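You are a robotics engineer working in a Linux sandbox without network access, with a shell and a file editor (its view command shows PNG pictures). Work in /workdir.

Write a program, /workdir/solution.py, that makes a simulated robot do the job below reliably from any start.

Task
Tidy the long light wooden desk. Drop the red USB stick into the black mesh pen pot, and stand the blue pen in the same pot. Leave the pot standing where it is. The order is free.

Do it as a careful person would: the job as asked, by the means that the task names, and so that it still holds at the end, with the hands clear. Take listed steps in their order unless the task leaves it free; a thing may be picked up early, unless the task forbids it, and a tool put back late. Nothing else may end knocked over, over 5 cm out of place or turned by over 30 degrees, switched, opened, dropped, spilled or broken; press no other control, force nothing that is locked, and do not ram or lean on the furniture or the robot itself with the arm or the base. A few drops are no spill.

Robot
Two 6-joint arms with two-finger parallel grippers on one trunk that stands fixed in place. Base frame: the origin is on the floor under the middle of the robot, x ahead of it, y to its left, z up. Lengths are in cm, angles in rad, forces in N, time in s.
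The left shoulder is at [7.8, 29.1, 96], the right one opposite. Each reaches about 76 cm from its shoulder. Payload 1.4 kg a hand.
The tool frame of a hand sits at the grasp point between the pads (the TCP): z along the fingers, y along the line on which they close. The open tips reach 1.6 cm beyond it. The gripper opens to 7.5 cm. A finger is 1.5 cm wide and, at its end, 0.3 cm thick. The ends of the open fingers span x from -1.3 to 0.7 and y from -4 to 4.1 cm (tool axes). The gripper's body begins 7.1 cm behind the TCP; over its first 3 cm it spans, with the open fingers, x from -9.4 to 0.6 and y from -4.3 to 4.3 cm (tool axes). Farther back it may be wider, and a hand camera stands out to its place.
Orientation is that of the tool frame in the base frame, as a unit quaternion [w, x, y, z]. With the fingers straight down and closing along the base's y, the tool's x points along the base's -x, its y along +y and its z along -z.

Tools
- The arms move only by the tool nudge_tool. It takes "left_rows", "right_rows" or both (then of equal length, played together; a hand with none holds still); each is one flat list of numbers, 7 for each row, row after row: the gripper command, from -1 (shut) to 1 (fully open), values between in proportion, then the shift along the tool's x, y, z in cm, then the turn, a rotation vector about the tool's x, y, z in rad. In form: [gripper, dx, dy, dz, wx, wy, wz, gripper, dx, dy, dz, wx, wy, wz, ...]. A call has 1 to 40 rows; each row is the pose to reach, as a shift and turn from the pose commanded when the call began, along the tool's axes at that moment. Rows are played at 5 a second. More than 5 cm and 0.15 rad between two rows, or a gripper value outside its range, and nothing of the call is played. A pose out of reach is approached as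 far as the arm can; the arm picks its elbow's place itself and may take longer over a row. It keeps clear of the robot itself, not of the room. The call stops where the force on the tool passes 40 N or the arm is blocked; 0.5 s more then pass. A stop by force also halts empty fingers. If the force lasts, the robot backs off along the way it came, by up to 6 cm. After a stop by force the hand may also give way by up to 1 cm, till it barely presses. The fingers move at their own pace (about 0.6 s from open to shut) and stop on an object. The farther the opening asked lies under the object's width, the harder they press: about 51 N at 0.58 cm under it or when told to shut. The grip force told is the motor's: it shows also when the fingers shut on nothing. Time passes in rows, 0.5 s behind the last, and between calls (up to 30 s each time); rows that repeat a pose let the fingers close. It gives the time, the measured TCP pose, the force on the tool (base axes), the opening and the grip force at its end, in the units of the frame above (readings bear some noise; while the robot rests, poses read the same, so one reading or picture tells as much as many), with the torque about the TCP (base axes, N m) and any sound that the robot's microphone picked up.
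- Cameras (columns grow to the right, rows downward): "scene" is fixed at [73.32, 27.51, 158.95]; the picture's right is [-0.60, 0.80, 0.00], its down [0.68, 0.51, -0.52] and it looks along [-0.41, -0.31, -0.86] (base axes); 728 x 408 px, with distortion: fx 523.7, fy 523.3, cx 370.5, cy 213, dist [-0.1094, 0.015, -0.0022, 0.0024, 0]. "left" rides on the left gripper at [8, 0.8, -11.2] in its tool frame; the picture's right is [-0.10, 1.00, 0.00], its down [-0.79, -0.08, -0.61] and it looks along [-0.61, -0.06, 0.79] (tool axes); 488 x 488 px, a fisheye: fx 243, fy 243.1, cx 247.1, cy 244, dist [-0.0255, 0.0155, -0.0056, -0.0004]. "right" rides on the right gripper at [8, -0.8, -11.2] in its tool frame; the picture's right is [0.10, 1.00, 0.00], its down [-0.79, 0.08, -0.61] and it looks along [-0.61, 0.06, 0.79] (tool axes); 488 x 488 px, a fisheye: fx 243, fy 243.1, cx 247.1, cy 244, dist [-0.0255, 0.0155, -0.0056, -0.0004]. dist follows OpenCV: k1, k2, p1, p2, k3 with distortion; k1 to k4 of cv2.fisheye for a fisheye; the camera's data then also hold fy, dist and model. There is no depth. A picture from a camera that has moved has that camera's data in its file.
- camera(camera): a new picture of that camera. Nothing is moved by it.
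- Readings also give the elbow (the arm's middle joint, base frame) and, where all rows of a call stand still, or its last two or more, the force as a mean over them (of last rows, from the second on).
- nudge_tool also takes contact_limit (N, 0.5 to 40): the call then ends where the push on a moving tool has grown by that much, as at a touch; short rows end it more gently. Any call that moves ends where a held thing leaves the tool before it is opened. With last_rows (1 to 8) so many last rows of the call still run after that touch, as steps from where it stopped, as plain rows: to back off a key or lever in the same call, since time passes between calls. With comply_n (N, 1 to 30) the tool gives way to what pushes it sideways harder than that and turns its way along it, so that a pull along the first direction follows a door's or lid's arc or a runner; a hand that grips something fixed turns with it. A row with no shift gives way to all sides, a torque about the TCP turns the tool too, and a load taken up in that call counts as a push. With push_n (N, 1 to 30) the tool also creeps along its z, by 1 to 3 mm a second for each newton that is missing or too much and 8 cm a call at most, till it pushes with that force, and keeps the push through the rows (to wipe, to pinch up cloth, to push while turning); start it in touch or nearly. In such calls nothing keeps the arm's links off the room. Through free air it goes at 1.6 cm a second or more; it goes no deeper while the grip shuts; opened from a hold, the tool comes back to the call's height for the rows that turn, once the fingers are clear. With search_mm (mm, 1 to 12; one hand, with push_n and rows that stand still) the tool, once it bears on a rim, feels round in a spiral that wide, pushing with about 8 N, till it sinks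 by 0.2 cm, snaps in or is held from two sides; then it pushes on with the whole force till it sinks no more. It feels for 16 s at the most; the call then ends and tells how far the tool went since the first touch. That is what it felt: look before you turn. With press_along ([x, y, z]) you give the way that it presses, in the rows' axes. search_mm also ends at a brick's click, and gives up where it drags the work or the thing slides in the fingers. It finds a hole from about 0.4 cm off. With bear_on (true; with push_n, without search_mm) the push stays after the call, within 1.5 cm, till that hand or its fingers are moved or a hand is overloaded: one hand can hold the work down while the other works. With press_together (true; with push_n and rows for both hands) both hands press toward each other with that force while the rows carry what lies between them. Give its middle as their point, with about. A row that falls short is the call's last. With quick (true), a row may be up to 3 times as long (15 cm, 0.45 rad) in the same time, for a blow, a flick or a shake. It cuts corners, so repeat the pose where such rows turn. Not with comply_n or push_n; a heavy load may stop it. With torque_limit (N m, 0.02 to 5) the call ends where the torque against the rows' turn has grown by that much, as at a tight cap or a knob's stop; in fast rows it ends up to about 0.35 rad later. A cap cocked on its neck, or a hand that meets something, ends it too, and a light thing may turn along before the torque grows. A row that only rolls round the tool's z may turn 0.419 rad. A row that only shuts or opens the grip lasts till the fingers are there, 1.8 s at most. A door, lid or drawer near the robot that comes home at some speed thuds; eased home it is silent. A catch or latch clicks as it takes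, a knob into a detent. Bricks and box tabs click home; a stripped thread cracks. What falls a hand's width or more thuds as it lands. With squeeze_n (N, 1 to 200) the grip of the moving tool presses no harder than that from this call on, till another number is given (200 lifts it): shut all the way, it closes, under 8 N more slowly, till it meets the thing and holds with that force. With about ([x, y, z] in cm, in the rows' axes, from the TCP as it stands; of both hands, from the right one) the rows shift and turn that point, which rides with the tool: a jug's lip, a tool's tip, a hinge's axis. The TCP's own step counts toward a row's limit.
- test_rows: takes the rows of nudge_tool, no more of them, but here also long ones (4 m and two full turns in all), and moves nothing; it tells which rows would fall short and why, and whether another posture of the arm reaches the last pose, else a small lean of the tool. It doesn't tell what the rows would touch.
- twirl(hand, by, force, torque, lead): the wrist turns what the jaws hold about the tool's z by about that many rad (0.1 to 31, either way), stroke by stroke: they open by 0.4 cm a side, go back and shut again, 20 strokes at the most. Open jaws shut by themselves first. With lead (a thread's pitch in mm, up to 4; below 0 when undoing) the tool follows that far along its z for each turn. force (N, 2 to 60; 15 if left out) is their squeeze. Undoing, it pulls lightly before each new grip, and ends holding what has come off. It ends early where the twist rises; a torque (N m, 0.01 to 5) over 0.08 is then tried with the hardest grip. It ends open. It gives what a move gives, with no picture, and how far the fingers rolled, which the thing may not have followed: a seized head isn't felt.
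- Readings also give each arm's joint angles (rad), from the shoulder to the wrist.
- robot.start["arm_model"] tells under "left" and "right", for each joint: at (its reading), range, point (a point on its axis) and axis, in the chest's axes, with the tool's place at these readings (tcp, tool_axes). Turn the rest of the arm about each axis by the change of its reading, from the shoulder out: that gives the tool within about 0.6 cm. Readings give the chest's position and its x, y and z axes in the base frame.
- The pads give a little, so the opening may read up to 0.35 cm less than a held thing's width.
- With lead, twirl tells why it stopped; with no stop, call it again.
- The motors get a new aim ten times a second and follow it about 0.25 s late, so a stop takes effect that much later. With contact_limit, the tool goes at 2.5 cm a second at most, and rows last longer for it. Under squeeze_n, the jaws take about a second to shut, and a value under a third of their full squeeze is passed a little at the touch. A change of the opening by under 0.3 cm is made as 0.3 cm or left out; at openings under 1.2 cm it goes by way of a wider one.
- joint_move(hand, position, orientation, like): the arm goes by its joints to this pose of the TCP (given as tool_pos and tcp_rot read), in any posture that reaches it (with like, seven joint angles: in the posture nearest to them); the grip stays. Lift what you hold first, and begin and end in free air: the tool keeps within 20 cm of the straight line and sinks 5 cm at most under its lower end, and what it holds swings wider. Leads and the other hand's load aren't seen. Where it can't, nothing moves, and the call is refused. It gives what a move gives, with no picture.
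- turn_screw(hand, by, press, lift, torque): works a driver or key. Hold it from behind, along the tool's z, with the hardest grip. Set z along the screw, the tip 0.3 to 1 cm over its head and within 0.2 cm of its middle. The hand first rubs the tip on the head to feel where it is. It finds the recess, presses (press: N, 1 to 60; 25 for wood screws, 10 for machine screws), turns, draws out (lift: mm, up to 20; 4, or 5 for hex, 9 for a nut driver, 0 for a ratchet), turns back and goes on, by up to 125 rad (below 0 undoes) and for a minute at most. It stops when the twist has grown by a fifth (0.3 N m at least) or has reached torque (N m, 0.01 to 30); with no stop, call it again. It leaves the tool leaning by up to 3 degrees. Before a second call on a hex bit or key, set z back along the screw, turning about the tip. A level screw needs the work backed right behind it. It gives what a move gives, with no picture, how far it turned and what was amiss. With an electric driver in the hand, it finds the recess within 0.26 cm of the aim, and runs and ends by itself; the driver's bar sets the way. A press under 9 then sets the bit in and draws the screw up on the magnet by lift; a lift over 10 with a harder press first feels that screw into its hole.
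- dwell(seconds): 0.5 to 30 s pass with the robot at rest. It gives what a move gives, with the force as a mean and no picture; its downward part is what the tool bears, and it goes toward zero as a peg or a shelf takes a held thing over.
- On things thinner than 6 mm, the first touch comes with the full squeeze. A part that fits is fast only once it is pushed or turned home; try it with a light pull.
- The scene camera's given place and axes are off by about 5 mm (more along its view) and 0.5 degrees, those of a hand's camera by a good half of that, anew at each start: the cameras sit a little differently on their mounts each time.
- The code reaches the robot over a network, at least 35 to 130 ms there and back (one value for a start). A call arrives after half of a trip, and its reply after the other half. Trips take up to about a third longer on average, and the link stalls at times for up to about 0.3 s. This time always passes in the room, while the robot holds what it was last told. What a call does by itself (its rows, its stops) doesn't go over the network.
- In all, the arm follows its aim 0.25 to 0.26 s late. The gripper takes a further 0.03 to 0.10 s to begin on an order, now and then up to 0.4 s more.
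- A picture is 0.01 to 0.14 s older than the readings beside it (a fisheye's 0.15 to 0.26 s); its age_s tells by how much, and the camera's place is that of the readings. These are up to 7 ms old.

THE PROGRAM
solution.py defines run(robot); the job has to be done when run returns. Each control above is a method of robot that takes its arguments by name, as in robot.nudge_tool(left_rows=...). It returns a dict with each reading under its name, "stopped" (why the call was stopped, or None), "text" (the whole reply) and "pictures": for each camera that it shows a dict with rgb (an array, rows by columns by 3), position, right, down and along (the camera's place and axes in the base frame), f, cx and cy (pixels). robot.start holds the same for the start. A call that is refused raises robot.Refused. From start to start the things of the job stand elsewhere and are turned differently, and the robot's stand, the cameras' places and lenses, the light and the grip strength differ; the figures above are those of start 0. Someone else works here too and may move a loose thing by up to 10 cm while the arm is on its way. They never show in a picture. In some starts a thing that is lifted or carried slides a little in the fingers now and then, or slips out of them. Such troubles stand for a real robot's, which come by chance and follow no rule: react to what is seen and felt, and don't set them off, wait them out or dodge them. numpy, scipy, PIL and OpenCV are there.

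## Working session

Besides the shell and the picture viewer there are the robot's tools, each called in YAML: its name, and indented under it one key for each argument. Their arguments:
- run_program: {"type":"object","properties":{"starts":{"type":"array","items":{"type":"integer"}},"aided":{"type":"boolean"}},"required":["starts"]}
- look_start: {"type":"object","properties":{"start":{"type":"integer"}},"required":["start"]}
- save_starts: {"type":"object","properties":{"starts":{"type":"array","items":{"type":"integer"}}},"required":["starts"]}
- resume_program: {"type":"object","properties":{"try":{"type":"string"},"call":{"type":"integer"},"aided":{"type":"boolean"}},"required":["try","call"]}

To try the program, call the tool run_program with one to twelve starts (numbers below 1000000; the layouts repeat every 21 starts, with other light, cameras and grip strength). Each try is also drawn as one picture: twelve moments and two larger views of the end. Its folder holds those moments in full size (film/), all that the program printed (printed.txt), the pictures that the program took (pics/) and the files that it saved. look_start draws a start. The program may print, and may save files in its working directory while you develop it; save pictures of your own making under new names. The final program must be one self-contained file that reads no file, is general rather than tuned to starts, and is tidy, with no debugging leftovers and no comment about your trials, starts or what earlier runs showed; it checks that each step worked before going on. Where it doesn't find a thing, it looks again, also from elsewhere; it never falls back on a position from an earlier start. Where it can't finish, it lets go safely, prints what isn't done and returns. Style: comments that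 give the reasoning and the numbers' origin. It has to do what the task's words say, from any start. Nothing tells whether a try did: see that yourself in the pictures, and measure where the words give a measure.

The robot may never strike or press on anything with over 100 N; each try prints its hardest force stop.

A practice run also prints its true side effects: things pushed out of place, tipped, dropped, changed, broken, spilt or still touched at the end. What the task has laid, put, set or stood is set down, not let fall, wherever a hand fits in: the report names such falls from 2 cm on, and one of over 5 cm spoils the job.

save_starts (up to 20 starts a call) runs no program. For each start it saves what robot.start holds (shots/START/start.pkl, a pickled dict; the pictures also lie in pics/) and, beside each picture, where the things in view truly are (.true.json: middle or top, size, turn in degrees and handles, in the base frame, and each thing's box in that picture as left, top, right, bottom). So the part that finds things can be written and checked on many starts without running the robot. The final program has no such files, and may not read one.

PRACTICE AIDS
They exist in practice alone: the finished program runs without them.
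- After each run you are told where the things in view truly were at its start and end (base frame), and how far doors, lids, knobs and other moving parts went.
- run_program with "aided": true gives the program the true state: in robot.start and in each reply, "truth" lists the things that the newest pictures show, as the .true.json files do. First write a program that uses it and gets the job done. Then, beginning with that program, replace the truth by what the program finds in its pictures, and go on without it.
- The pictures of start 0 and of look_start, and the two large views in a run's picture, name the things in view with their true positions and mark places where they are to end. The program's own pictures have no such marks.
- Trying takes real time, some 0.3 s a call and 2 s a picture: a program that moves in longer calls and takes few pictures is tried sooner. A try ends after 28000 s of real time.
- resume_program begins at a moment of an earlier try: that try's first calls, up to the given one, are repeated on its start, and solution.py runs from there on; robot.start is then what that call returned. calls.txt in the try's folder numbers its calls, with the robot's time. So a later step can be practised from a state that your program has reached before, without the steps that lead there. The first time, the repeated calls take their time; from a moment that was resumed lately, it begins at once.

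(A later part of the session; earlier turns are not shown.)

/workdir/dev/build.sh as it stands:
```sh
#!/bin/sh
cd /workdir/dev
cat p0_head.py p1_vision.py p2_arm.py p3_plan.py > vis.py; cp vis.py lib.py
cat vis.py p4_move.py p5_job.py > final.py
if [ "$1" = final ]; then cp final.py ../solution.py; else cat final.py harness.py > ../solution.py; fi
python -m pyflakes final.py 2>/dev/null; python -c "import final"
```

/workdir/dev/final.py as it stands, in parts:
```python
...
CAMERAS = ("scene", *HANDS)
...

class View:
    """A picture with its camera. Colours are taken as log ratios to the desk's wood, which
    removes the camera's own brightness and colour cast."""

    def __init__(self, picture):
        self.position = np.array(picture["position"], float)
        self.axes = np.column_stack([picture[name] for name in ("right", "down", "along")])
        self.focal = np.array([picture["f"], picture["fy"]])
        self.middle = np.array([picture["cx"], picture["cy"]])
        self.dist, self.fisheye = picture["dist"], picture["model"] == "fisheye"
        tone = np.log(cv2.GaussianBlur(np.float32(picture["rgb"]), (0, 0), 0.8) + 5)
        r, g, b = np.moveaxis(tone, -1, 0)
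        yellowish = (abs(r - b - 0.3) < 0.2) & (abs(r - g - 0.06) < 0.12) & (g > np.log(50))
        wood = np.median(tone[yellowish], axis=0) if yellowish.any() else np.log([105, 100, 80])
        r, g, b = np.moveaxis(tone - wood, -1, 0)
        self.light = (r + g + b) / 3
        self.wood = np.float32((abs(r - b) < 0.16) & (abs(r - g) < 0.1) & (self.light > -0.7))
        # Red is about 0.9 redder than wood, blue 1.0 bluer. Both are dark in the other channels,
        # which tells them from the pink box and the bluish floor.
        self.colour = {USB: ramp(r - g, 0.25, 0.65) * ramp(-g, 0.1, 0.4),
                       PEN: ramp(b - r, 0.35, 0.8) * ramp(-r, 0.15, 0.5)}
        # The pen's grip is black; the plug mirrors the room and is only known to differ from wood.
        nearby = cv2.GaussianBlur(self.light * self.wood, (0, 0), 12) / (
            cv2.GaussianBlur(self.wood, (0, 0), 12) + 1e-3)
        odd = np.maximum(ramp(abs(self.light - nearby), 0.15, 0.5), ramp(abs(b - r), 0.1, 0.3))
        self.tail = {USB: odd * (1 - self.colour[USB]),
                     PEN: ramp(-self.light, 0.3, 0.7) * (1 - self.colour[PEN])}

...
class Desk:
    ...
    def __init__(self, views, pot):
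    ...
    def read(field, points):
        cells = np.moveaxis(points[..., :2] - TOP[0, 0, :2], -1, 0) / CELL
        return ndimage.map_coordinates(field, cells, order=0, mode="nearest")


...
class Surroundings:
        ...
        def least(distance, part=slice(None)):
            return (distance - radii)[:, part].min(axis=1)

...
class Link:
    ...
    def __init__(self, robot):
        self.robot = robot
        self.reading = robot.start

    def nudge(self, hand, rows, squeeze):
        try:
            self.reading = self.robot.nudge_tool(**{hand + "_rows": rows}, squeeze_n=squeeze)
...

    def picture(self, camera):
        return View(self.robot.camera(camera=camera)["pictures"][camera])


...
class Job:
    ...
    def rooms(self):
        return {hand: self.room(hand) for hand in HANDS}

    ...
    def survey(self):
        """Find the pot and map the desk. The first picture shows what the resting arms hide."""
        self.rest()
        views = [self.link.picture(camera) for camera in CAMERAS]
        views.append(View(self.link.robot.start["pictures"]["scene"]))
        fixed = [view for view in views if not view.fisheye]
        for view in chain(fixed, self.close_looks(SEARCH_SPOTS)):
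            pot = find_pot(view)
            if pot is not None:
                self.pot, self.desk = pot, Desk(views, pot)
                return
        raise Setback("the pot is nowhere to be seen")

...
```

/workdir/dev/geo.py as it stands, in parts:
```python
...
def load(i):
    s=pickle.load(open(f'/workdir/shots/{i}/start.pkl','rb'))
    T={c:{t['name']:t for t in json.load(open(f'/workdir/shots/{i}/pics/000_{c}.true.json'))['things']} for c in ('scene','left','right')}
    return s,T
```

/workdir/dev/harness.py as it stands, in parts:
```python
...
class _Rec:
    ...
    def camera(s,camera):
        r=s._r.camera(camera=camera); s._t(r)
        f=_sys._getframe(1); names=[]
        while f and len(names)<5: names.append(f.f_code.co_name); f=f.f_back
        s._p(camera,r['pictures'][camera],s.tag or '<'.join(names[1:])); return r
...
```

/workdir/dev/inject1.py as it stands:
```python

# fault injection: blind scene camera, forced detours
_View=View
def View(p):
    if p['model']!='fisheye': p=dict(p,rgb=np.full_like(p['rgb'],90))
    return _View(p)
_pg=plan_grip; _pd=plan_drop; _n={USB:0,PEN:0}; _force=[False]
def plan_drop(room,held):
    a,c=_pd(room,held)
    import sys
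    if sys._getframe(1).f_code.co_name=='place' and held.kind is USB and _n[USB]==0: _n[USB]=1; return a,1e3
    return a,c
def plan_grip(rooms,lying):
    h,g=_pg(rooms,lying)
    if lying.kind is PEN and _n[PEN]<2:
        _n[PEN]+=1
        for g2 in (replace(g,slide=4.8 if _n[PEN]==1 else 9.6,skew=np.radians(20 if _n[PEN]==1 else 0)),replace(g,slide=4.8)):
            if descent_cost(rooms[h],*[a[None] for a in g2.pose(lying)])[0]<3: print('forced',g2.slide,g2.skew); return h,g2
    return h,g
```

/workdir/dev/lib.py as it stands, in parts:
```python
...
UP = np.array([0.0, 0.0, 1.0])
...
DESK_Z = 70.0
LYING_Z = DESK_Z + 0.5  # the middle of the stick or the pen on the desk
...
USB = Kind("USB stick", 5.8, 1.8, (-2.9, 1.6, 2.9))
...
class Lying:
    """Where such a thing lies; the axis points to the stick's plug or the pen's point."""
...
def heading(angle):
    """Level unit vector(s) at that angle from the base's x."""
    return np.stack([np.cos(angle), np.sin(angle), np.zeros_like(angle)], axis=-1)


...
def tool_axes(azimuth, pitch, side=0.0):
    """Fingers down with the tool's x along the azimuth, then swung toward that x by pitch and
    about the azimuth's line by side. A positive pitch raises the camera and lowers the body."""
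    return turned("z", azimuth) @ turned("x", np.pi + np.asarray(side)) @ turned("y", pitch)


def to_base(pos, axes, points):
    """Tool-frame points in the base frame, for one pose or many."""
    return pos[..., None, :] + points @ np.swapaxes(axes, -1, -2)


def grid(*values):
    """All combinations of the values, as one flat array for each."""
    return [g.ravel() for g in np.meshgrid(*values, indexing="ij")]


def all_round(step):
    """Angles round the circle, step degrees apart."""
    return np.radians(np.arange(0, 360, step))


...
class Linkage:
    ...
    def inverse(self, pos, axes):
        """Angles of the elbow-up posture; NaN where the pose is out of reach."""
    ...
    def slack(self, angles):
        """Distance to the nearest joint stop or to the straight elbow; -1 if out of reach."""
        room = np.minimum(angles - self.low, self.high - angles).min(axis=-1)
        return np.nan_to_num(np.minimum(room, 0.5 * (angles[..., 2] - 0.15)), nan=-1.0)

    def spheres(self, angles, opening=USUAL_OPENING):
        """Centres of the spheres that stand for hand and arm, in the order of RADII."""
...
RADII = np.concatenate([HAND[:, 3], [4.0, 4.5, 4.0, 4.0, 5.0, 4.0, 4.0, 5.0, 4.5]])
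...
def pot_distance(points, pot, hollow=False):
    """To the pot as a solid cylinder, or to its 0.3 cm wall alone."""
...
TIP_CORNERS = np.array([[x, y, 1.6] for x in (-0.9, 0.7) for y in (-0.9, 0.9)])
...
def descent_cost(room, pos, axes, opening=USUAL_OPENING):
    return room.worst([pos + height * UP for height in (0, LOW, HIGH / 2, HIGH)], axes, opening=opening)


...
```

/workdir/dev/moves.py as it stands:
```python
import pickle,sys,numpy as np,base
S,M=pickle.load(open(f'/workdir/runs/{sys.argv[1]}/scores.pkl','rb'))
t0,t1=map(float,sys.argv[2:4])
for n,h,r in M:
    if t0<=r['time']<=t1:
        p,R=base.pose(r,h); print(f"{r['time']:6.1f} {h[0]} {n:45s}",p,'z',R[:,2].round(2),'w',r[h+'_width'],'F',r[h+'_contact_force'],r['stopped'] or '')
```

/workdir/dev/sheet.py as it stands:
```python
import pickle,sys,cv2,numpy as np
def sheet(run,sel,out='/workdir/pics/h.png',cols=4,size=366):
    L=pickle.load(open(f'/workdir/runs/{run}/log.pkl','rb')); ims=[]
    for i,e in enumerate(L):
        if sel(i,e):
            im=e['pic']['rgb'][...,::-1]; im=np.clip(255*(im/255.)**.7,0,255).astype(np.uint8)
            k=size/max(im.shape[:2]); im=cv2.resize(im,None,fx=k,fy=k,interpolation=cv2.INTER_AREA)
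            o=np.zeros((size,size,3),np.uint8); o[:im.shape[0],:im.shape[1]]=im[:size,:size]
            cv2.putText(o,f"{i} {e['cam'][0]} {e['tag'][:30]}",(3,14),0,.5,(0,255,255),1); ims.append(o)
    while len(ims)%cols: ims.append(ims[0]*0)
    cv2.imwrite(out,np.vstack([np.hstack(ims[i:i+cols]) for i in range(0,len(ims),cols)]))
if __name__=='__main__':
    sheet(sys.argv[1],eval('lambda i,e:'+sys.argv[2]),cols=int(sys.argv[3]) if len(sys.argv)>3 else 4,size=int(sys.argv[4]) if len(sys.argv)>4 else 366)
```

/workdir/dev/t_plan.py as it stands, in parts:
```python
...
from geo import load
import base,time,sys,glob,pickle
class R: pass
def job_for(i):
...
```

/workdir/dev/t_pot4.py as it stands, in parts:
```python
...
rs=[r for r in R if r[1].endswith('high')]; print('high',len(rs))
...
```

```bash
cd /workdir/dev && python - <<'EOF'
def sub(f,a,b):
    s=open(f).read(); assert s.count(a)==1,(f,a,s.count(a)); open(f,'w').write(s.replace(a,b))
sub('p1_vision.py','''class View:
''','''def log_tone(picture):
    return np.log(cv2.GaussianBlur(np.float32(picture["rgb"]), (0, 0), 0.8) + 5)


def wood_tone(picture):
    """The desk's tone in a picture that shows a tenth of it at least. Whatever the colour cast, the
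    wood is the yellowest large surface: its log ratio of green to blue lies 0.2 over that of grey."""
    tone = log_tone(picture).reshape(-1, 3)
    lit = tone[tone[:, 1] > np.percentile(tone[:, 1], 90) - 1.1]  # dark pixels are mostly grain
    yellow = lit[:, 1] - lit[:, 2]
    return np.median(lit[yellow > np.percentile(yellow, 95) - 0.12], axis=0)


class View:
''')
sub('p1_vision.py','def __init__(self, picture):','def __init__(self, picture, wood):')
sub('p1_vision.py','''        tone = np.log(cv2.GaussianBlur(np.float32(picture["rgb"]), (0, 0), 0.8) + 5)
        r, g, b = np.moveaxis(tone, -1, 0)
        yellowish = (abs(r - b - 0.3) < 0.2) & (abs(r - g - 0.06) < 0.12) & (g > np.log(50))
        wood = np.median(tone[yellowish], axis=0) if yellowish.any() else np.log([105, 100, 80])
        r, g, b = np.moveaxis(tone - wood, -1, 0)
        self.light = (r + g + b) / 3
''','''        tone = log_tone(picture) - wood
        r, g, b = np.moveaxis(tone, -1, 0)
        surely_wood = (abs(r - b) < 0.1) & (abs(r - g) < 0.07) & (g > -0.7)
        if surely_wood.any():  # the exposure changes from picture to picture
            r, g, b = np.moveaxis(tone - np.median(tone[surely_wood], axis=0), -1, 0)
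        self.light = (r + g + b) / 3
''')
sub('p4_move.py','''        self.reading = robot.start

''','''        self.reading = robot.start
        self.wood = {camera: wood_tone(robot.start["pictures"][camera]) for camera in CAMERAS}

''')
sub('p4_move.py','''    def picture(self, camera):
        return View(self.robot.camera(camera=camera)["pictures"][camera])
''','''    def picture(self, camera, reply=None):
        """A new picture, or the one in an earlier reply."""
        reply = reply or self.robot.camera(camera=camera)
        return View(reply["pictures"][camera], self.wood[camera])
''')
sub('p5_job.py','views.append(View(self.link.robot.start["pictures"]["scene"]))','views.append(self.link.picture("scene", self.link.robot.start))')
sub('t_plan.py','import base,time,sys,glob,pickle\n','import base,time,sys,glob,pickle,final\nView=lambda p:final.View(p,wood_tone(p))\n')
sub('inject1.py',"def View(p):","def View(p,w):")
sub('inject1.py',"return _View(p)","return _View(p,w)")
EOF
./build.sh; cat > t_cast4.py <<'EOF'
import pickle,glob,os,numpy as np,collections
from final import *
R=pickle.load(open('cast2.pkl','rb')); F=lambda M:np.stack([M[...,0]-M[...,2],M[...,0]-M[...,1],M[...,1]],-1); np.set_printoptions(precision=2,suppress=True,linewidth=170)
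by=collections.defaultdict(list)
for r in R: by[r[0],r[2]].append(r[5][0])
E=collections.defaultdict(list); names=[]
for d in sorted(glob.glob('/workdir/runs/0[12]*')):
    if not os.path.exists(d+'/log.pkl'): continue
    for e in pickle.load(open(d+'/log.pkl','rb'))[:3]:
        ref=np.median(F(np.array(by[os.path.basename(d),e['cam']])),0); p=e['pic']; names.append((d[-12:],e['cam']))
        for name,g in (('asis',[1,1,1]),('dark',[.55]*3),('bright',[1.4]*3),('warm',[1.15,1,.85]),('cold',[.85,1,1.15])):
            E[name].append(F(wood_tone(dict(p,rgb=np.clip(p['rgb']*np.array(g),0,255)))-np.log(g))-ref)
for k,e in E.items(): e=np.array(e); print(k,*np.percentile(e,[0,1,50,99,100],axis=0).T,names[np.argmax(abs(e[:,0]))])
EOF
python t_cast4.py
```

```text
asis [-0.02 -0.02  0.    0.02  0.03] [-0.01 -0.01  0.    0.01  0.02] [-0.15 -0.12 -0.02  0.11  0.15] ('018_start313', 'left')
dark [-0.03 -0.02 -0.01  0.01  0.02] [-0.01 -0.01 -0.    0.01  0.01] [-0.11 -0.08  0.02  0.14  0.18] ('022_start453', 'right')
bright [-0.02 -0.01  0.01  0.03  0.03] [-0.01 -0.01  0.    0.01  0.02] [-0.17 -0.14 -0.03  0.1   0.14] ('011_start119', 'left')
warm [-0.03 -0.03 -0.01  0.01  0.01] [-0.01 -0.01 -0.01  0.01  0.01] [-0.15 -0.12 -0.02  0.11  0.15] ('017_start302', 'scene')
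cold [-0.01 -0.    0.02  0.04  0.04] [-0.    0.    0.01  0.02  0.02] [-0.15 -0.12 -0.02  0.11  0.15] ('017_start303', 'left')
```

```bash
cd /workdir/dev && python moves.py 022_start430 160 260 | cut -c1-190; python - <<'EOF'
import pickle,numpy as np
S,M=pickle.load(open('/workdir/runs/022_start430/scores.pkl','rb')); L=pickle.load(open('/workdir/runs/022_start430/log.pkl','rb'))
for f,k,sc,i,b in S[22:75]: print(L[i]['reading']['time'],f,k,round(sc,2),i,np.round(b,1))
EOF
python sheet.py 022_start430 "34<=i<46" 4 366
```

```text
 160.3 l set_opening<let_go<lay_down<regrip<place      [32.5  26.8  71.72] z [ 0.02  0.36 -0.93] w 2.13 F [-1.8, -2.5, 8.9] 
 162.7 l shift<back_off<lay_down<regrip<place          [31.71 27.08 82.69] z [-0.01  0.35 -0.94] w 2.11 F [0.1, -0.1, -2.2] 
 163.7 l shift<back_off<recover                        [31.86 27.01 84.38] z [-0.    0.35 -0.94] w 2.11 F [-0.6, -0.6, -1.8] 
 167.9 l travel<go<look_closely<shows_in_pot           [49.53 11.16 94.1 ] z [ 0.43 -0.25 -0.87] w 2.11 F [-7.5, 2.5, -2.6] 
 171.8 l travel<go<look_closely<locate                 [32.18 30.74 89.81] z [ 0. -0. -1.] w 2.11 F [-0.7, -1.6, -0.3] 
 178.2 l travel<go<go_to_pose<hover<pick               [31.08 26.62 83.94] z [ 0.    0.17 -0.99] w 3.23 F [-0.5, 1.8, 1.4] 
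 179.2 l shift<steer<pick                              [31.44 27.16 82.71] z [ 0.    0.17 -0.99] w 3.23 F [-1.8, -0.3, 1.5] 
 180.9 l shift<steer<pick                              [31.68 27.13 74.44] z [ 0.    0.17 -0.99] w 3.23 F [-1.5, -0.8, 2.5] 
 182.0 l shift<steer<pick                              [31.74 27.67 74.15] z [-0.    0.17 -0.99] w 3.23 F [-0.7, -0.9, -0.9] 
 182.8 l shift<steer<pick                              [32.01 27.53 74.17] z [ 0.    0.17 -0.99] w 3.23 F [-1.8, 1.3, 1.9] 
 184.1 l shift<touch_down<pick                         [32.17 27.52 72.36] z [ 0.01  0.17 -0.99] w 3.23 F [-0.3, -0.1, 1.0] 
 184.8 l shift<sink<touch_down<pick                    [32.03 27.54 71.87] z [-0.    0.17 -0.99] w 3.23 F [-0.6, 0.1, 2.0] 
 185.6 l shift<sink<touch_down<pick                    [32.06 27.53 71.57] z [-0.    0.17 -0.99] w 3.23 F [-2.7, 0.7, 5.0] 
 186.3 l shift<sink<touch_down<pick                    [32.08 27.53 71.56] z [-0.    0.17 -0.98] w 3.23 F [-3.5, -0.7, 11.0] 
 189.3 l set_opening<close<pick                        [31.3  27.64 71.55] z [-0.03  0.18 -0.98] w 0.82 F [-2.7, -1.9, 9.6] 
 190.6 l set_opening<close<pick                        [31.3  27.64 71.55] z [-0.03  0.18 -0.98] w 0.82 F [-1.6, -2.5, 8.4] 
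 192.8 l shift<pick                                    [31.65 27.55 79.46] z [-0.01  0.18 -0.98] w 0.0 F [0.4, -1.1, 0.0] stopped in row 6 (left hand): the held thing left the tool; the comm
 194.1 l shift<back_off<recover                        [31.36 27.69 84.01] z [-0.02  0.18 -0.98] w 0.0 F [-0.4, -0.9, -1.1] 
 198.2 l travel<go<look_closely<shows_in_pot           [49.68 11.61 94.09] z [ 0.43 -0.24 -0.87] w 0.0 F [-5.9, 2.4, -2.4] 
 201.9 l travel<go<look_closely<locate                 [32.34 32.13 92.32] z [ 0. -0. -1.] w 0.0 F [4.3, -1.0, 0.9] 
 207.0 l travel<go<go_to_pose<hover<pick               [30.89 25.88 84.03] z [ 0.01  0.16 -0.99] w 3.19 F [0.8, 0.4, 1.3] 
 208.3 l shift<steer<pick                              [31.52 26.32 82.66] z [ 0.01  0.16 -0.99] w 3.19 F [-0.6, -0.9, 1.6] 
 210.0 l shift<steer<pick                              [31.72 26.58 74.27] z [ 0.01  0.16 -0.99] w 3.19 F [-0.2, -0.5, 1.9] 
 211.1 l shift<steer<pick                              [31.82 26.54 74.  ] z [ 0.    0.16 -0.99] w 3.19 F [-3.9, 0.4, 2.5] 
 212.2 l shift<touch_down<pick                         [31.81 26.59 72.44] z [-0.    0.16 -0.99] w 3.19 F [-1.6, 0.8, 1.6] 
 213.0 l shift<sink<touch_down<pick                    [31.8  26.56 72.05] z [-0.    0.16 -0.99] w 3.19 F [-0.8, 0.4, 1.2] 
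 213.7 l shift<sink<touch_down<pick                    [31.79 26.59 71.64] z [-0.    0.16 -0.99] w 3.19 F [-2.9, 0.3, 2.3] 
 214.5 l shift<sink<touch_down<pick                    [31.8  26.56 71.57] z [-0.    0.16 -0.99] w 3.21 F [-1.1, 0.2, 7.4] 
 217.9 l set_opening<close<pick                        [31.39 26.7  71.54] z [-0.02  0.17 -0.98] w 0.87 F [-3.7, -0.6, 6.2] 
 219.2 l set_opening<close<pick                        [31.57 26.73 71.54] z [-0.01  0.17 -0.98] w 0.81 F [-0.9, 0.2, 5.3] 
 221.6 l shift<pick                                    [31.79 26.58 83.36] z [-0.01  0.17 -0.98] w 0.81 F [0.8, 0.8, -2.5] 
 227.9 l travel<go<go_to_pose<place                    [49.19  5.81 93.86] z [ 0.9   0.   -0.43] w 0.81 F [-3.8, 3.8, -0.7] 
 230.2 l shift<steer<place                             [56.66  3.9  94.28] z [ 0.98 -0.01 -0.17] w 0.81 F [-3.9, 2.8, 1.7] 
 231.3 l shift<steer<place                             [57.27  4.32 94.19] z [ 0.99  0.   -0.17] w 0.81 F [-2.8, -0.7, 1.3] 
 232.8 l shift<steer<place                             [57.33  4.09 87.8 ] z [ 0.99 -0.   -0.16] w 0.81 F [1.0, -1.0, 1.8] 
 234.4 l shift<steer<place                             [57.36  4.22 85.2 ] z [ 0.99  0.   -0.17] w 0.81 F [-4.1, 2.2, 1.5] 
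 235.1 l shift<steer<place                             [57.87  3.96 85.84] z [ 0.99  0.   -0.16] w 0.81 F [-4.3, 2.5, 1.2] 
 236.7 l shift<steer<place                             [57.45  3.96 82.3 ] z [ 0.99 -0.   -0.16] w 0.81 F [-3.0, 2.1, 4.2] 
 237.4 l shift<sink<place                              [57.44  4.15 81.81] z [ 0.99  0.   -0.16] w 0.81 F [-3.1, 1.5, 3.2] 
 238.2 l shift<sink<place                              [57.48  4.07 81.59] z [ 0.99 -0.   -0.16] w 0.81 F [-2.8, 1.8, 2.9] 
 238.9 l shift<sink<place                              [57.59  4.07 81.53] z [ 0.99 -0.   -0.15] w 0.81 F [-3.5, 1.9, 3.5] 
 239.8 l shift<sink<place                              [57.72  4.   81.52] z [ 0.99 -0.   -0.14] w 0.81 F [-2.1, 1.8, 3.8] 
 241.3 l set_opening<let_go<place                      [57.67  4.02 81.21] z [ 0.99 -0.   -0.14] w 2.11 F [-2.5, 1.8, 3.1] 
 243.0 l shift<place                                   [51.77  4.19 85.18] z [ 0.99 -0.   -0.16] w 2.11 F [3.4, -1.7, -2.7] 
 244.2 l shift<back_off<place                          [51.74  4.29 89.61] z [ 0.99  0.   -0.16] w 2.11 F [1.7, -2.1, -2.4] 
 247.8 l travel<go<look_closely<shows_in_pot           [49.62 11.17 93.12] z [ 0.42 -0.24 -0.87] w 2.11 F [-5.5, 1.8, -3.0] 
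 251.4 l travel<go<look_closely<locate                 [32.32 31.26 92.53] z [-0.   -0.01 -1.  ] w 2.11 F [5.3, -0.9, 1.3] 
 255.5 l travel<go<go_to_pose<hover<pick               [54.99 10.8  83.82] z [ 0.64 -0.32 -0.7 ] w 4.9 F [-3.8, 2.0, 1.3] 
143.2 pen_in_hand<check_hold<place  0.66 25 [-0.1 -1.   0.  -0.1]
143.2 pen_in_hand<check_hold<place  0.73 26 [-0. -0. -0. -0.]
167.9 fit_pot<sight_pot<require_pot  2.57 27 [56.6  5.1 78.9 -0.   0. ]
167.9 seen_in_pot<shows_in_pot<put_in_pot pen 0.15 27 [4.2 1.6 1.2 1. ]
171.8 find_lying<locate<put_in_pot pen 0.71 28 [30.8 33.5 70.5  4.7]
178.2 find_lying<sight_again<hover pen 0.64 29 [31.6 34.3 70.5  4.7]
180.9 find_lying<sight_again<pick pen 0.72 30 [31.9 34.3 70.5  4.7]
198.2 fit_pot<sight_pot<require_pot  2.54 31 [56.4  4.9 78.8 -0.   0. ]
198.2 seen_in_pot<shows_in_pot<put_in_pot pen 0.15 31 [4.  1.7 1.5 1. ]
201.9 find_lying<locate<put_in_pot pen 0.67 32 [31.  32.8 70.5  4.7]
207.0 find_lying<sight_again<hover pen 0.75 33 [31.7 33.5 70.5  4.7]
210.0 find_lying<sight_again<pick pen 0.78 34 [32.1 33.4 70.5  4.7]
221.6 pen_in_hand<check_hold<place  0.85 35 [-0.4  0.1  0.1  0. ]
227.9 fit_pot<sight_pot<require_pot  2.13 36 [57.1  4.5 78.6 -0.   0. ]
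230.2 pen_in_hand<check_hold<place  0.8 37 [-0.1  0.   0.1 -0. ]
232.8 fit_pot<place<put_in_pot  1.17 38 [57.9  4.3 78.3 -0.   0. ]
247.8 fit_pot<sight_pot<require_pot  2.52 39 [56.5  5.2 78.9 -0.   0. ]
247.8 seen_in_pot<shows_in_pot<put_in_pot pen 0.2 39 [ 0.8  2.7 -0.3  1. ]
251.4 find_lying<locate<put_in_pot pen 0.31 40 [59.8  4.3 70.5  2.1]
255.5 find_lying<sight_again<hover pen 0.44 41 [61.  -0.1 70.5  1.8]
261.0 fit_pot<sight_pot<require_pot  2.46 42 [56.5  4.7 78.8  0.   0. ]
261.0 seen_in_pot<shows_in_pot<put_in_pot pen 0.23 42 [ 0.8  2.7 -0.1  1. ]
264.0 find_lying<locate<put_in_pot pen 0.28 43 [58.6  5.  70.5  3. ]
266.4 find_lying<locate<put_in_pot pen 0.2 44 [59.   6.  70.5  3.5]
279.1 find_lying<locate<put_in_pot pen 0.33 46 [59.7  3.5 70.5  2.1]
281.8 fit_pot<sight_pot<require_pot  2.47 47 [56.5  4.7 78.8  0.   0. ]
281.8 seen_in_pot<shows_in_pot<put_in_pot pen 0.21 47 [ 0.9  2.7 -0.3  1. ]
284.8 find_lying<locate<put_in_pot pen 0.28 48 [58.7  4.9 70.5  3.1]
287.2 find_lying<locate<put_in_pot pen 0.2 49 [58.8  5.8 70.5  3.4]
299.9 find_lying<locate<put_in_pot pen 0.34 51 [60.   3.3 70.5  2.1]
302.6 fit_pot<sight_pot<require_pot  2.5 52 [56.5  4.7 78.9  0.   0. ]
302.6 seen_in_pot<shows_in_pot<put_in_pot pen 0.22 52 [ 0.8  2.7 -1.   1. ]
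305.5 find_lying<locate<put_in_pot pen 0.27 53 [58.9  4.9 70.5  3. ]
307.9 find_lying<locate<put_in_pot pen 0.22 54 [58.6  5.5 70.5  3.1]
320.8 find_lying<locate<put_in_pot pen 0.34 56 [60.   3.6 70.5  2.1]
323.5 fit_pot<sight_pot<require_pot  2.49 57 [56.4  4.7 78.8  0.   0. ]
323.5 seen_in_pot<shows_in_pot<put_in_pot pen 0.22 57 [ 0.8  2.7 -0.1  1. ]
326.4 find_lying<locate<put_in_pot pen 0.23 58 [59.2  4.8 70.5  3.2]
328.9 find_lying<locate<put_in_pot pen 0.21 59 [58.8  5.7 70.5  3.5]
341.6 find_lying<locate<put_in_pot pen 0.35 61 [60.   3.4 70.5  2.1]
344.3 fit_pot<sight_pot<require_pot  2.51 62 [56.5  4.6 78.9  0.   0. ]
344.3 seen_in_pot<shows_in_pot<put_in_pot pen 0.22 62 [ 0.8  2.7 -0.4  1. ]
347.4 find_lying<locate<put_in_pot pen 0.29 63 [58.7  5.  70.5  3.1]
349.9 find_lying<locate<put_in_pot pen 0.2 64 [58.9  5.8 70.5  3.5]
362.5 find_lying<locate<put_in_pot pen 0.41 66 [59.9  3.4 70.5  2.1]
```

View /workdir/pics/h.png

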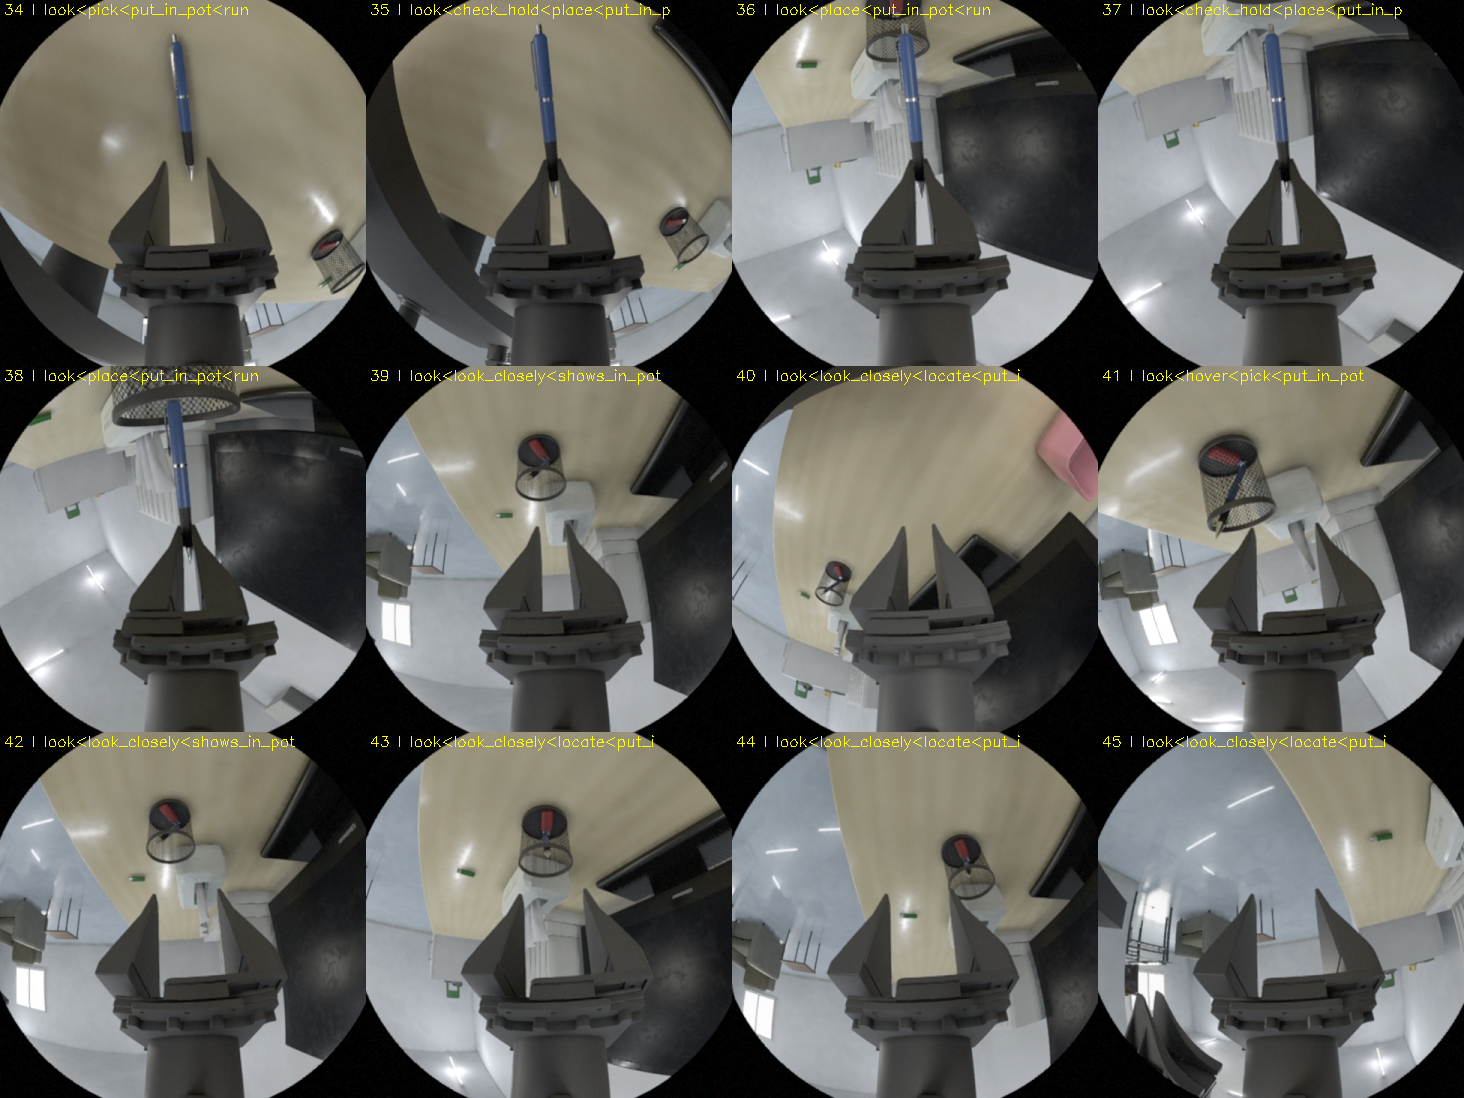

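```bash
cd /workdir/dev && python - <<'EOF'
import pickle,glob,os,numpy as np,collections
sc=[];c=collections.Counter()
for d in sorted(glob.glob('/workdir/runs/0[12]*')):
    if not os.path.exists(d+'/scores.pkl'): continue
    S,M=pickle.load(open(d+'/scores.pkl','rb'))
    s=[x[2] for x in S if x[0].startswith('seen_in_pot')]
    if s: sc.append((d[-12:],s))
    for n,h,r in M:
        if r['stopped']: c[n,r['stopped'][:60].split(':')[-1]]+=1
print(c)
print(np.percentile([s[-1] for d,s in sc],[0,2,5,10,25,50,90]).round(2)); print([(d,np.round(s,2).tolist()) for d,s in sc if len(s)>1 or s[-1]<.42])
EOF
python moves.py 022_start411 20 130 | cut -c1-170; python sheet.py 022_start411 "9<=i<25" 4 366
```

```text
Counter({('shift<pick', ' the held thing left the tool; '): 15, ('shift<pick', ' the held thing left the tool;'): 9, ('travel<go<go_to_pose<hover<pick', ' the arm was blocked; the comm'): 2, ('travel<go<go_to_pose<hover<pick', ' the arm was blocked (forearm '): 2, ('shift<pick<pick', ' the held thing left the tool; '): 2, ('travel<go<go_to_pose<place', ' the held thing left the tool;'): 1, ('travel<go<go_to_pose<hover<pick', ' the arm was blocked (forearm o'): 1, ('shift<pick', ' the held thing left the tool'): 1, ('set_opening<pick<<module>', ' the force on the tool passed i'): 1, ('shift<steer<place', ' the held thing left the tool;'): 1, ('shift<pick<pick', ' the held thing left the tool;'): 1})
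[0.22 0.38 0.39 0.42 0.46 0.52 0.65]
[('011_start107', [0.16, 0.41]), ('011_start108', [0.4]), ('011_start110', [0.42]), ('011_start113', [0.42]), ('015_start219', [0.4]), ('017_start303', [0.39]), ('018_start316', [0.16, 0.44]), ('018_start320', [0.38]), ('020_start405', [0.37]), ('021_start407', [0.39]), ('022_start423', [0.41]), ('022_start428', [0.38]), ('022_start430', [0.15, 0.15, 0.2, 0.23, 0.21, 0.22, 0.22, 0.22]), ('022_start463', [0.17, 0.5])]
  21.1 r travel<go<look_closely<locate                 [ 48.13 -11.67  89.7 ] z [ 0.42  0.25 -0.87] w 4.0 F [-6.1, -3.2, -0.1] 
  24.4 r travel<go<go_to_pose<hover<pick               [56.82 -7.   84.52] z [ 0.23  0.37 -0.9 ] w 4.0 F [-12.8, -3.0, -1.3] 
  32.1 r travel<go<go_to_pose<hover<pick               [57.77 -6.65 84.45] z [ 0.29  0.36 -0.88] w 4.0 F [-15.8, -5.4, -1.5] 
  34.3 r shift<steer<pick                              [58.38 -5.8  83.02] z [ 0.3   0.37 -0.88] w 4.0 F [8.8, 3.2, 0.2] 
  36.1 r shift<steer<pick                              [58.18 -5.88 74.9 ] z [ 0.31  0.37 -0.88] w 4.0 F [7.3, 2.1, 0.5] 
  37.1 r shift<steer<pick                              [58.25 -6.58 74.01] z [ 0.31  0.36 -0.88] w 4.0 F [-3.4, -0.5, 1.5] 
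  38.3 r shift<touch_down<pick                         [58.07 -6.62 72.36] z [ 0.31  0.36 -0.88] w 4.0 F [-6.8, -1.6, 2.2] 
  39.1 r shift<sink<touch_down<pick                    [58.07 -6.6  72.23] z [ 0.31  0.36 -0.88] w 4.0 F [-7.1, -2.9, 3.9] 
  39.8 r shift<sink<touch_down<pick                    [58.09 -6.63 72.23] z [ 0.31  0.36 -0.88] w 4.0 F [-4.0, -2.8, 3.6] 
  40.6 r shift<sink<touch_down<pick                    [58.08 -6.6  72.19] z [ 0.3   0.36 -0.88] w 4.0 F [-12.3, -3.5, 6.4] 
  44.1 r set_opening<close<pick                        [59.12 -6.28 72.11] z [ 0.34  0.37 -0.87] w 0.0 F [-6.0, -2.5, 3.5] 
  45.5 r set_opening<close<pick                        [59.12 -6.28 72.11] z [ 0.34  0.37 -0.87] w 0.0 F [-4.5, -1.8, 3.9] 
  47.0 r set_opening<let_go<pick                       [58.99 -6.36 71.95] z [ 0.33  0.37 -0.87] w 1.29 F [-1.0, -0.3, 2.0] 
  49.2 r shift<back_off<recover                        [58.03 -6.75 81.72] z [ 0.29  0.36 -0.89] w 1.29 F [3.3, 1.0, -1.1] 
  55.0 r travel<go<look_closely<locate                 [ 49.59 -11.73  89.64] z [ 0.42  0.25 -0.87] w 1.29 F [-4.8, -2.7, -0.3] 
  61.2 r travel<go<go_to_pose<hover<pick               [57.31 -6.4  84.25] z [ 0.25  0.36 -0.9 ] w 4.0 F [-14.7, -4.5, -0.4] 
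  69.5 r travel<go<go_to_pose<hover<pick               [58.31 -5.21 84.64] z [ 0.2   0.39 -0.9 ] w 7.51 F [-13.8, -3.4, 0.2] 
  71.4 r shift<steer<pick                              [58.63 -4.89 82.93] z [ 0.2   0.39 -0.9 ] w 7.51 F [7.0, 1.1, -0.3] 
  73.2 r shift<steer<pick                              [58.46 -4.61 74.83] z [ 0.2   0.4  -0.89] w 7.51 F [0.3, -0.8, 1.3] 
  74.4 r shift<steer<pick                              [58.48 -5.21 73.13] z [ 0.22  0.37 -0.9 ] w 7.51 F [10.2, 2.5, -0.1] 
  75.2 r shift<steer<pick                              [59.27 -5.   74.57] z [ 0.23  0.38 -0.9 ] w 7.51 F [-12.1, -3.8, 2.0] 
  75.9 r shift<steer<pick                              [58.98 -5.17 74.03] z [ 0.22  0.37 -0.9 ] w 7.51 F [6.0, 2.1, -1.3] 
  77.1 r shift<touch_down<pick                         [59.34 -5.13 73.94] z [ 0.24  0.38 -0.9 ] w 7.51 F [-3.0, -0.4, 1.4] 
  77.8 r shift<sink<touch_down<pick                    [59.17 -5.13 73.24] z [ 0.23  0.38 -0.9 ] w 7.51 F [-6.9, -1.2, 2.0] 
  78.6 r shift<sink<touch_down<pick                    [59.23 -5.12 73.13] z [ 0.23  0.38 -0.9 ] w 7.51 F [-8.3, -1.7, 3.3] 
  79.4 r shift<sink<touch_down<pick                    [59.23 -5.13 73.11] z [ 0.23  0.38 -0.9 ] w 7.51 F [-5.5, -2.7, 4.9] 
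  80.1 r shift<sink<touch_down<pick                    [59.21 -5.11 73.11] z [ 0.23  0.38 -0.9 ] w 7.51 F [-13.1, -4.3, 5.3] 
  85.9 r set_opening<close<pick                        [59.6  -5.19 72.09] z [ 0.24  0.38 -0.89] w 0.0 F [2.9, 0.4, 0.1] 
  87.2 r set_opening<close<pick                        [59.6  -5.19 72.09] z [ 0.24  0.38 -0.89] w 0.0 F [3.0, 1.1, 0.0] 
  88.8 r set_opening<let_go<pick                       [59.61 -5.18 72.06] z [ 0.24  0.38 -0.89] w 1.29 F [2.6, 2.0, 1.3] 
  91.0 r shift<back_off<recover                        [58.98 -5.18 82.52] z [ 0.22  0.37 -0.9 ] w 1.29 F [-4.7, -0.6, -1.9] 
  97.3 r travel<go<look_closely<locate                 [ 49.99 -10.44  89.84] z [ 0.42  0.25 -0.87] w 1.29 F [-1.3, -1.8, 0.7] 
 104.8 r travel<go<go_to_pose<hover<pick               [58.15 -5.14 84.69] z [ 0.23  0.27 -0.93] w 7.51 F [-3.2, -1.2, 1.0] 
 113.9 r travel<go<go_to_pose<hover<pick               [59.98 -4.34 84.73] z [ 0.27  0.32 -0.91] w 5.7 F [4.7, 1.3, 0.4] 
 115.9 r shift<steer<pick                              [58.63 -3.58 81.38] z [ 0.24  0.32 -0.92] w 5.7 F [14.9, 4.5, -1.8] 
 117.5 r shift<steer<pick                              [59.36 -3.33 75.87] z [ 0.26  0.33 -0.91] w 5.7 F [-2.3, -0.8, 1.6] 
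 118.2 r shift<steer<pick                              [59.45 -3.37 74.58] z [ 0.27  0.33 -0.9 ] w 5.7 F [8.9, 2.2, -1.1] 
 119.2 r shift<steer<pick                              [59.46 -3.92 73.91] z [ 0.26  0.33 -0.91] w 5.7 F [-8.3, -3.3, 1.5] 
 120.0 r shift<steer<pick                              [60.13 -4.29 74.68] z [ 0.27  0.33 -0.9 ] w 5.7 F [-7.8, -2.2, 1.4] 
 121.4 r shift<touch_down<pick                         [60.15 -4.27 72.91] z [ 0.26  0.32 -0.91] w 5.7 F [-4.8, -1.5, 3.0] 
 122.2 r shift<sink<touch_down<pick                    [60.13 -4.27 72.86] z [ 0.26  0.32 -0.91] w 5.7 F [-6.4, -2.2, 5.3] 
 123.0 r shift<sink<touch_down<pick                    [60.06 -4.21 72.87] z [ 0.26  0.33 -0.91] w 5.7 F [-9.2, -3.2, 6.1] 
 127.8 r set_opening<close<pick                        [60.79 -4.03 72.35] z [ 0.28  0.34 -0.9 ] w 0.0 F [-3.7, -1.1, 1.2] 
 129.1 r set_opening<close<pick                        [60.79 -4.03 72.35] z [ 0.28  0.34 -0.9 ] w 0.0 F [-3.5, -0.7, 2.4] 
```

View /workdir/pics/h.png

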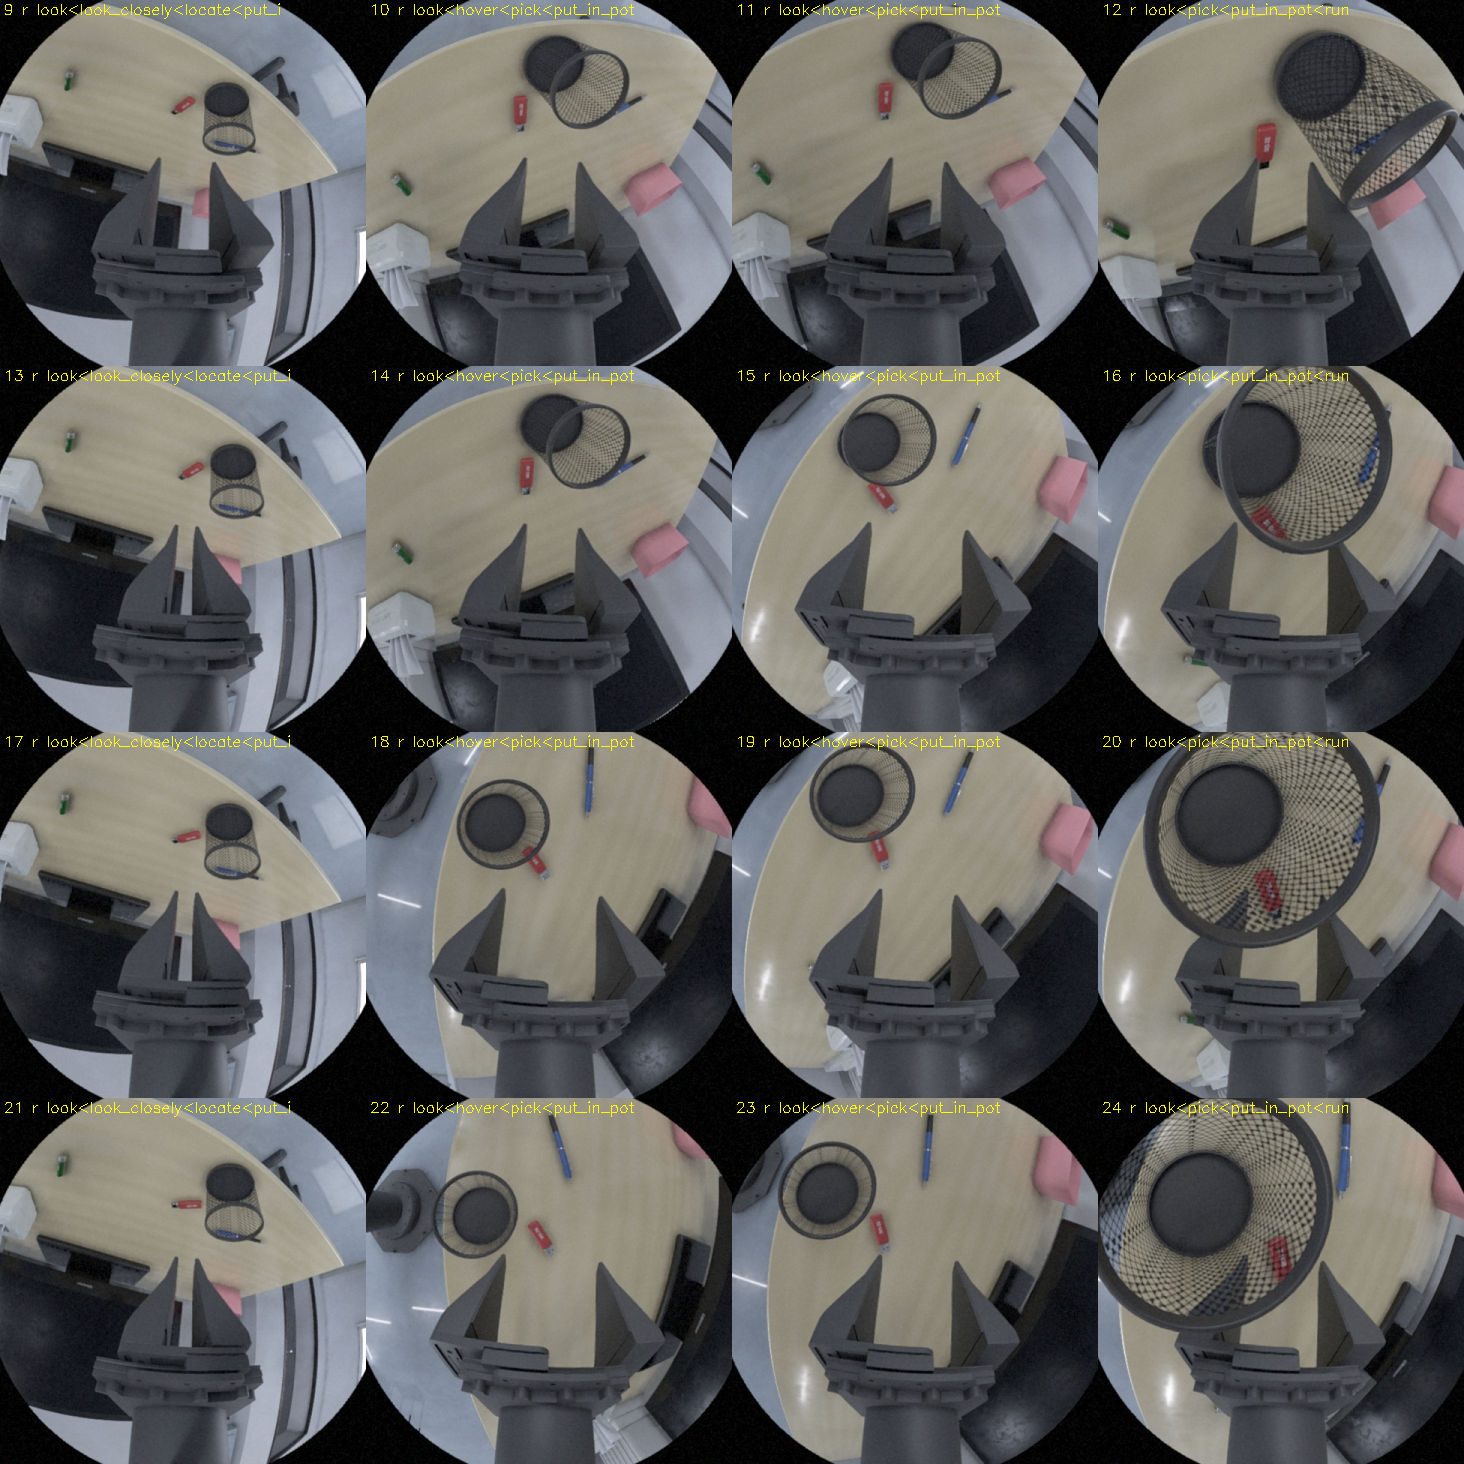

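```bash
cd /workdir/dev && ./build.sh && cat > t_411.py <<'EOF'
from t_plan import *
j,T=job_for(12); rs=j.rooms()
ly=Lying(USB,np.array([62.0,-2.7,70.5]),heading(np.radians(-4)))
for h,room in rs.items():
    az,pitch,side,sl=grid(all_round(10),np.radians(np.arange(-60,21,5)),np.radians(np.arange(-18,19,6)),[-1,0,1,2])
    axes=tool_axes(az,pitch,side); spot=ly.centre+np.outer(sl,ly.axis)
    height=DESK_Z-to_base(np.zeros(3),axes,TIP_CORNERS)[...,2].min(axis=-1); f=axes[...,2]; pos=spot+f*((height-LYING_Z)/f[...,2])[...,None]
    c=descent_cost(room,pos,axes,4.5)
    ang=room.linkage.inverse(pos,axes); sp=room.linkage.spheres(ang,4.5); d=pot_distance(sp,j.pot)-RADII
    for smax in (0,6,12,18):
        m=np.where(abs(side)<=np.radians(smax)+.01,c,1e9)
        for i in np.argsort(m)[:4]: print(h,smax,round(c[i],1),np.degrees([az[i],pitch[i],side[i]]).round(),sl[i],'slack',room.linkage.slack(ang[i]).round(2),room.linkage.slack(room.linkage.inverse(pos[i]+12*UP,axes[i])).round(2),'pot',d[i].min().round(1),d[i].argmin())
EOF
python t_411.py
```

```text
left 0 109.2 [170. -45.   0.] 1 slack 0.19 0.15 pot -2.8 41
left 0 109.2 [160. -45.   0.] 2 slack 0.17 0.14 pot -2.8 41
left 0 111.7 [170. -45.   0.] 2 slack 0.12 0.06 pot -3.8 41
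left 0 201.7 [100. -60.   0.] 1 slack -0.02 0.03 pot 1.1 31
left 6 107.8 [160. -45.   6.] 2 slack 0.21 0.18 pot -2.2 41
left 6 108.8 [110. -60.   6.] 2 slack 0.07 0.11 pot 1.4 26
left 6 109.2 [170. -45.   0.] 1 slack 0.19 0.15 pot -2.8 41
left 6 109.2 [160. -45.   0.] 2 slack 0.17 0.14 pot -2.8 41
left 12 106.6 [120. -55.  12.] 2 slack 0.08 0.08 pot 0.9 26
left 12 107.8 [160. -45.   6.] 2 slack 0.21 0.18 pot -2.2 41
left 12 108.7 [170. -40.  12.] 1 slack 0.19 0.14 pot -2.8 41
left 12 108.8 [110. -60.   6.] 2 slack 0.07 0.11 pot 1.4 26
left 18 104.5 [160. -40.  18.] 2 slack 0.12 0.06 pot -0.9 41
left 18 106.6 [120. -55.  12.] 2 slack 0.08 0.08 pot 0.9 26
left 18 107.2 [180. -35.  18.] 1 slack 0.14 0.06 pot -2.4 41
left 18 107.8 [160. -45.   6.] 2 slack 0.21 0.18 pot -2.2 41
right 0 1.6 [240. -45.   0.] 2 slack 0.18 0.13 pot 1.4 33
right 0 101.3 [250. -45.   0.] 1 slack 0.1 0.01 pot 1.4 33
right 0 102.3 [240. -40.   0.] 1 slack 0.13 0.03 pot 0.7 33
right 0 102.4 [230. -40.   0.] 2 slack 0.15 0.07 pot 0.5 36
right 6 1.5 [240. -45.  -6.] 1 slack 0.15 0.08 pot 1.6 24
right 6 1.6 [240. -45.   0.] 2 slack 0.18 0.13 pot 1.4 33
right 6 1.6 [230. -45.  -6.] 2 slack 0.21 0.17 pot 1.4 36
right 6 1.7 [250. -45.   6.] 2 slack 0.18 0.13 pot 1.1 33
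right 12 1.2 [230. -45. -12.] 2 slack 0.13 0.07 pot 2.1 24
right 12 1.5 [240. -45.  -6.] 1 slack 0.15 0.08 pot 1.6 24
right 12 1.6 [240. -45.   0.] 2 slack 0.18 0.13 pot 1.4 33
right 12 1.6 [230. -45. -12.] 1 slack 0.2 0.16 pot 1.3 24
right 18 1.1 [220. -45. -18.] 2 slack 0.21 0.18 pot 1.9 24
right 18 1.1 [210. -40. -18.] 2 slack 0.19 0.14 pot 1.3 36
right 18 1.2 [ 90.  20. -18.] 1 slack 0.17 0.13 pot 1.1 26
right 18 1.2 [230. -45. -12.] 2 slack 0.13 0.07 pot 2.1 24
```

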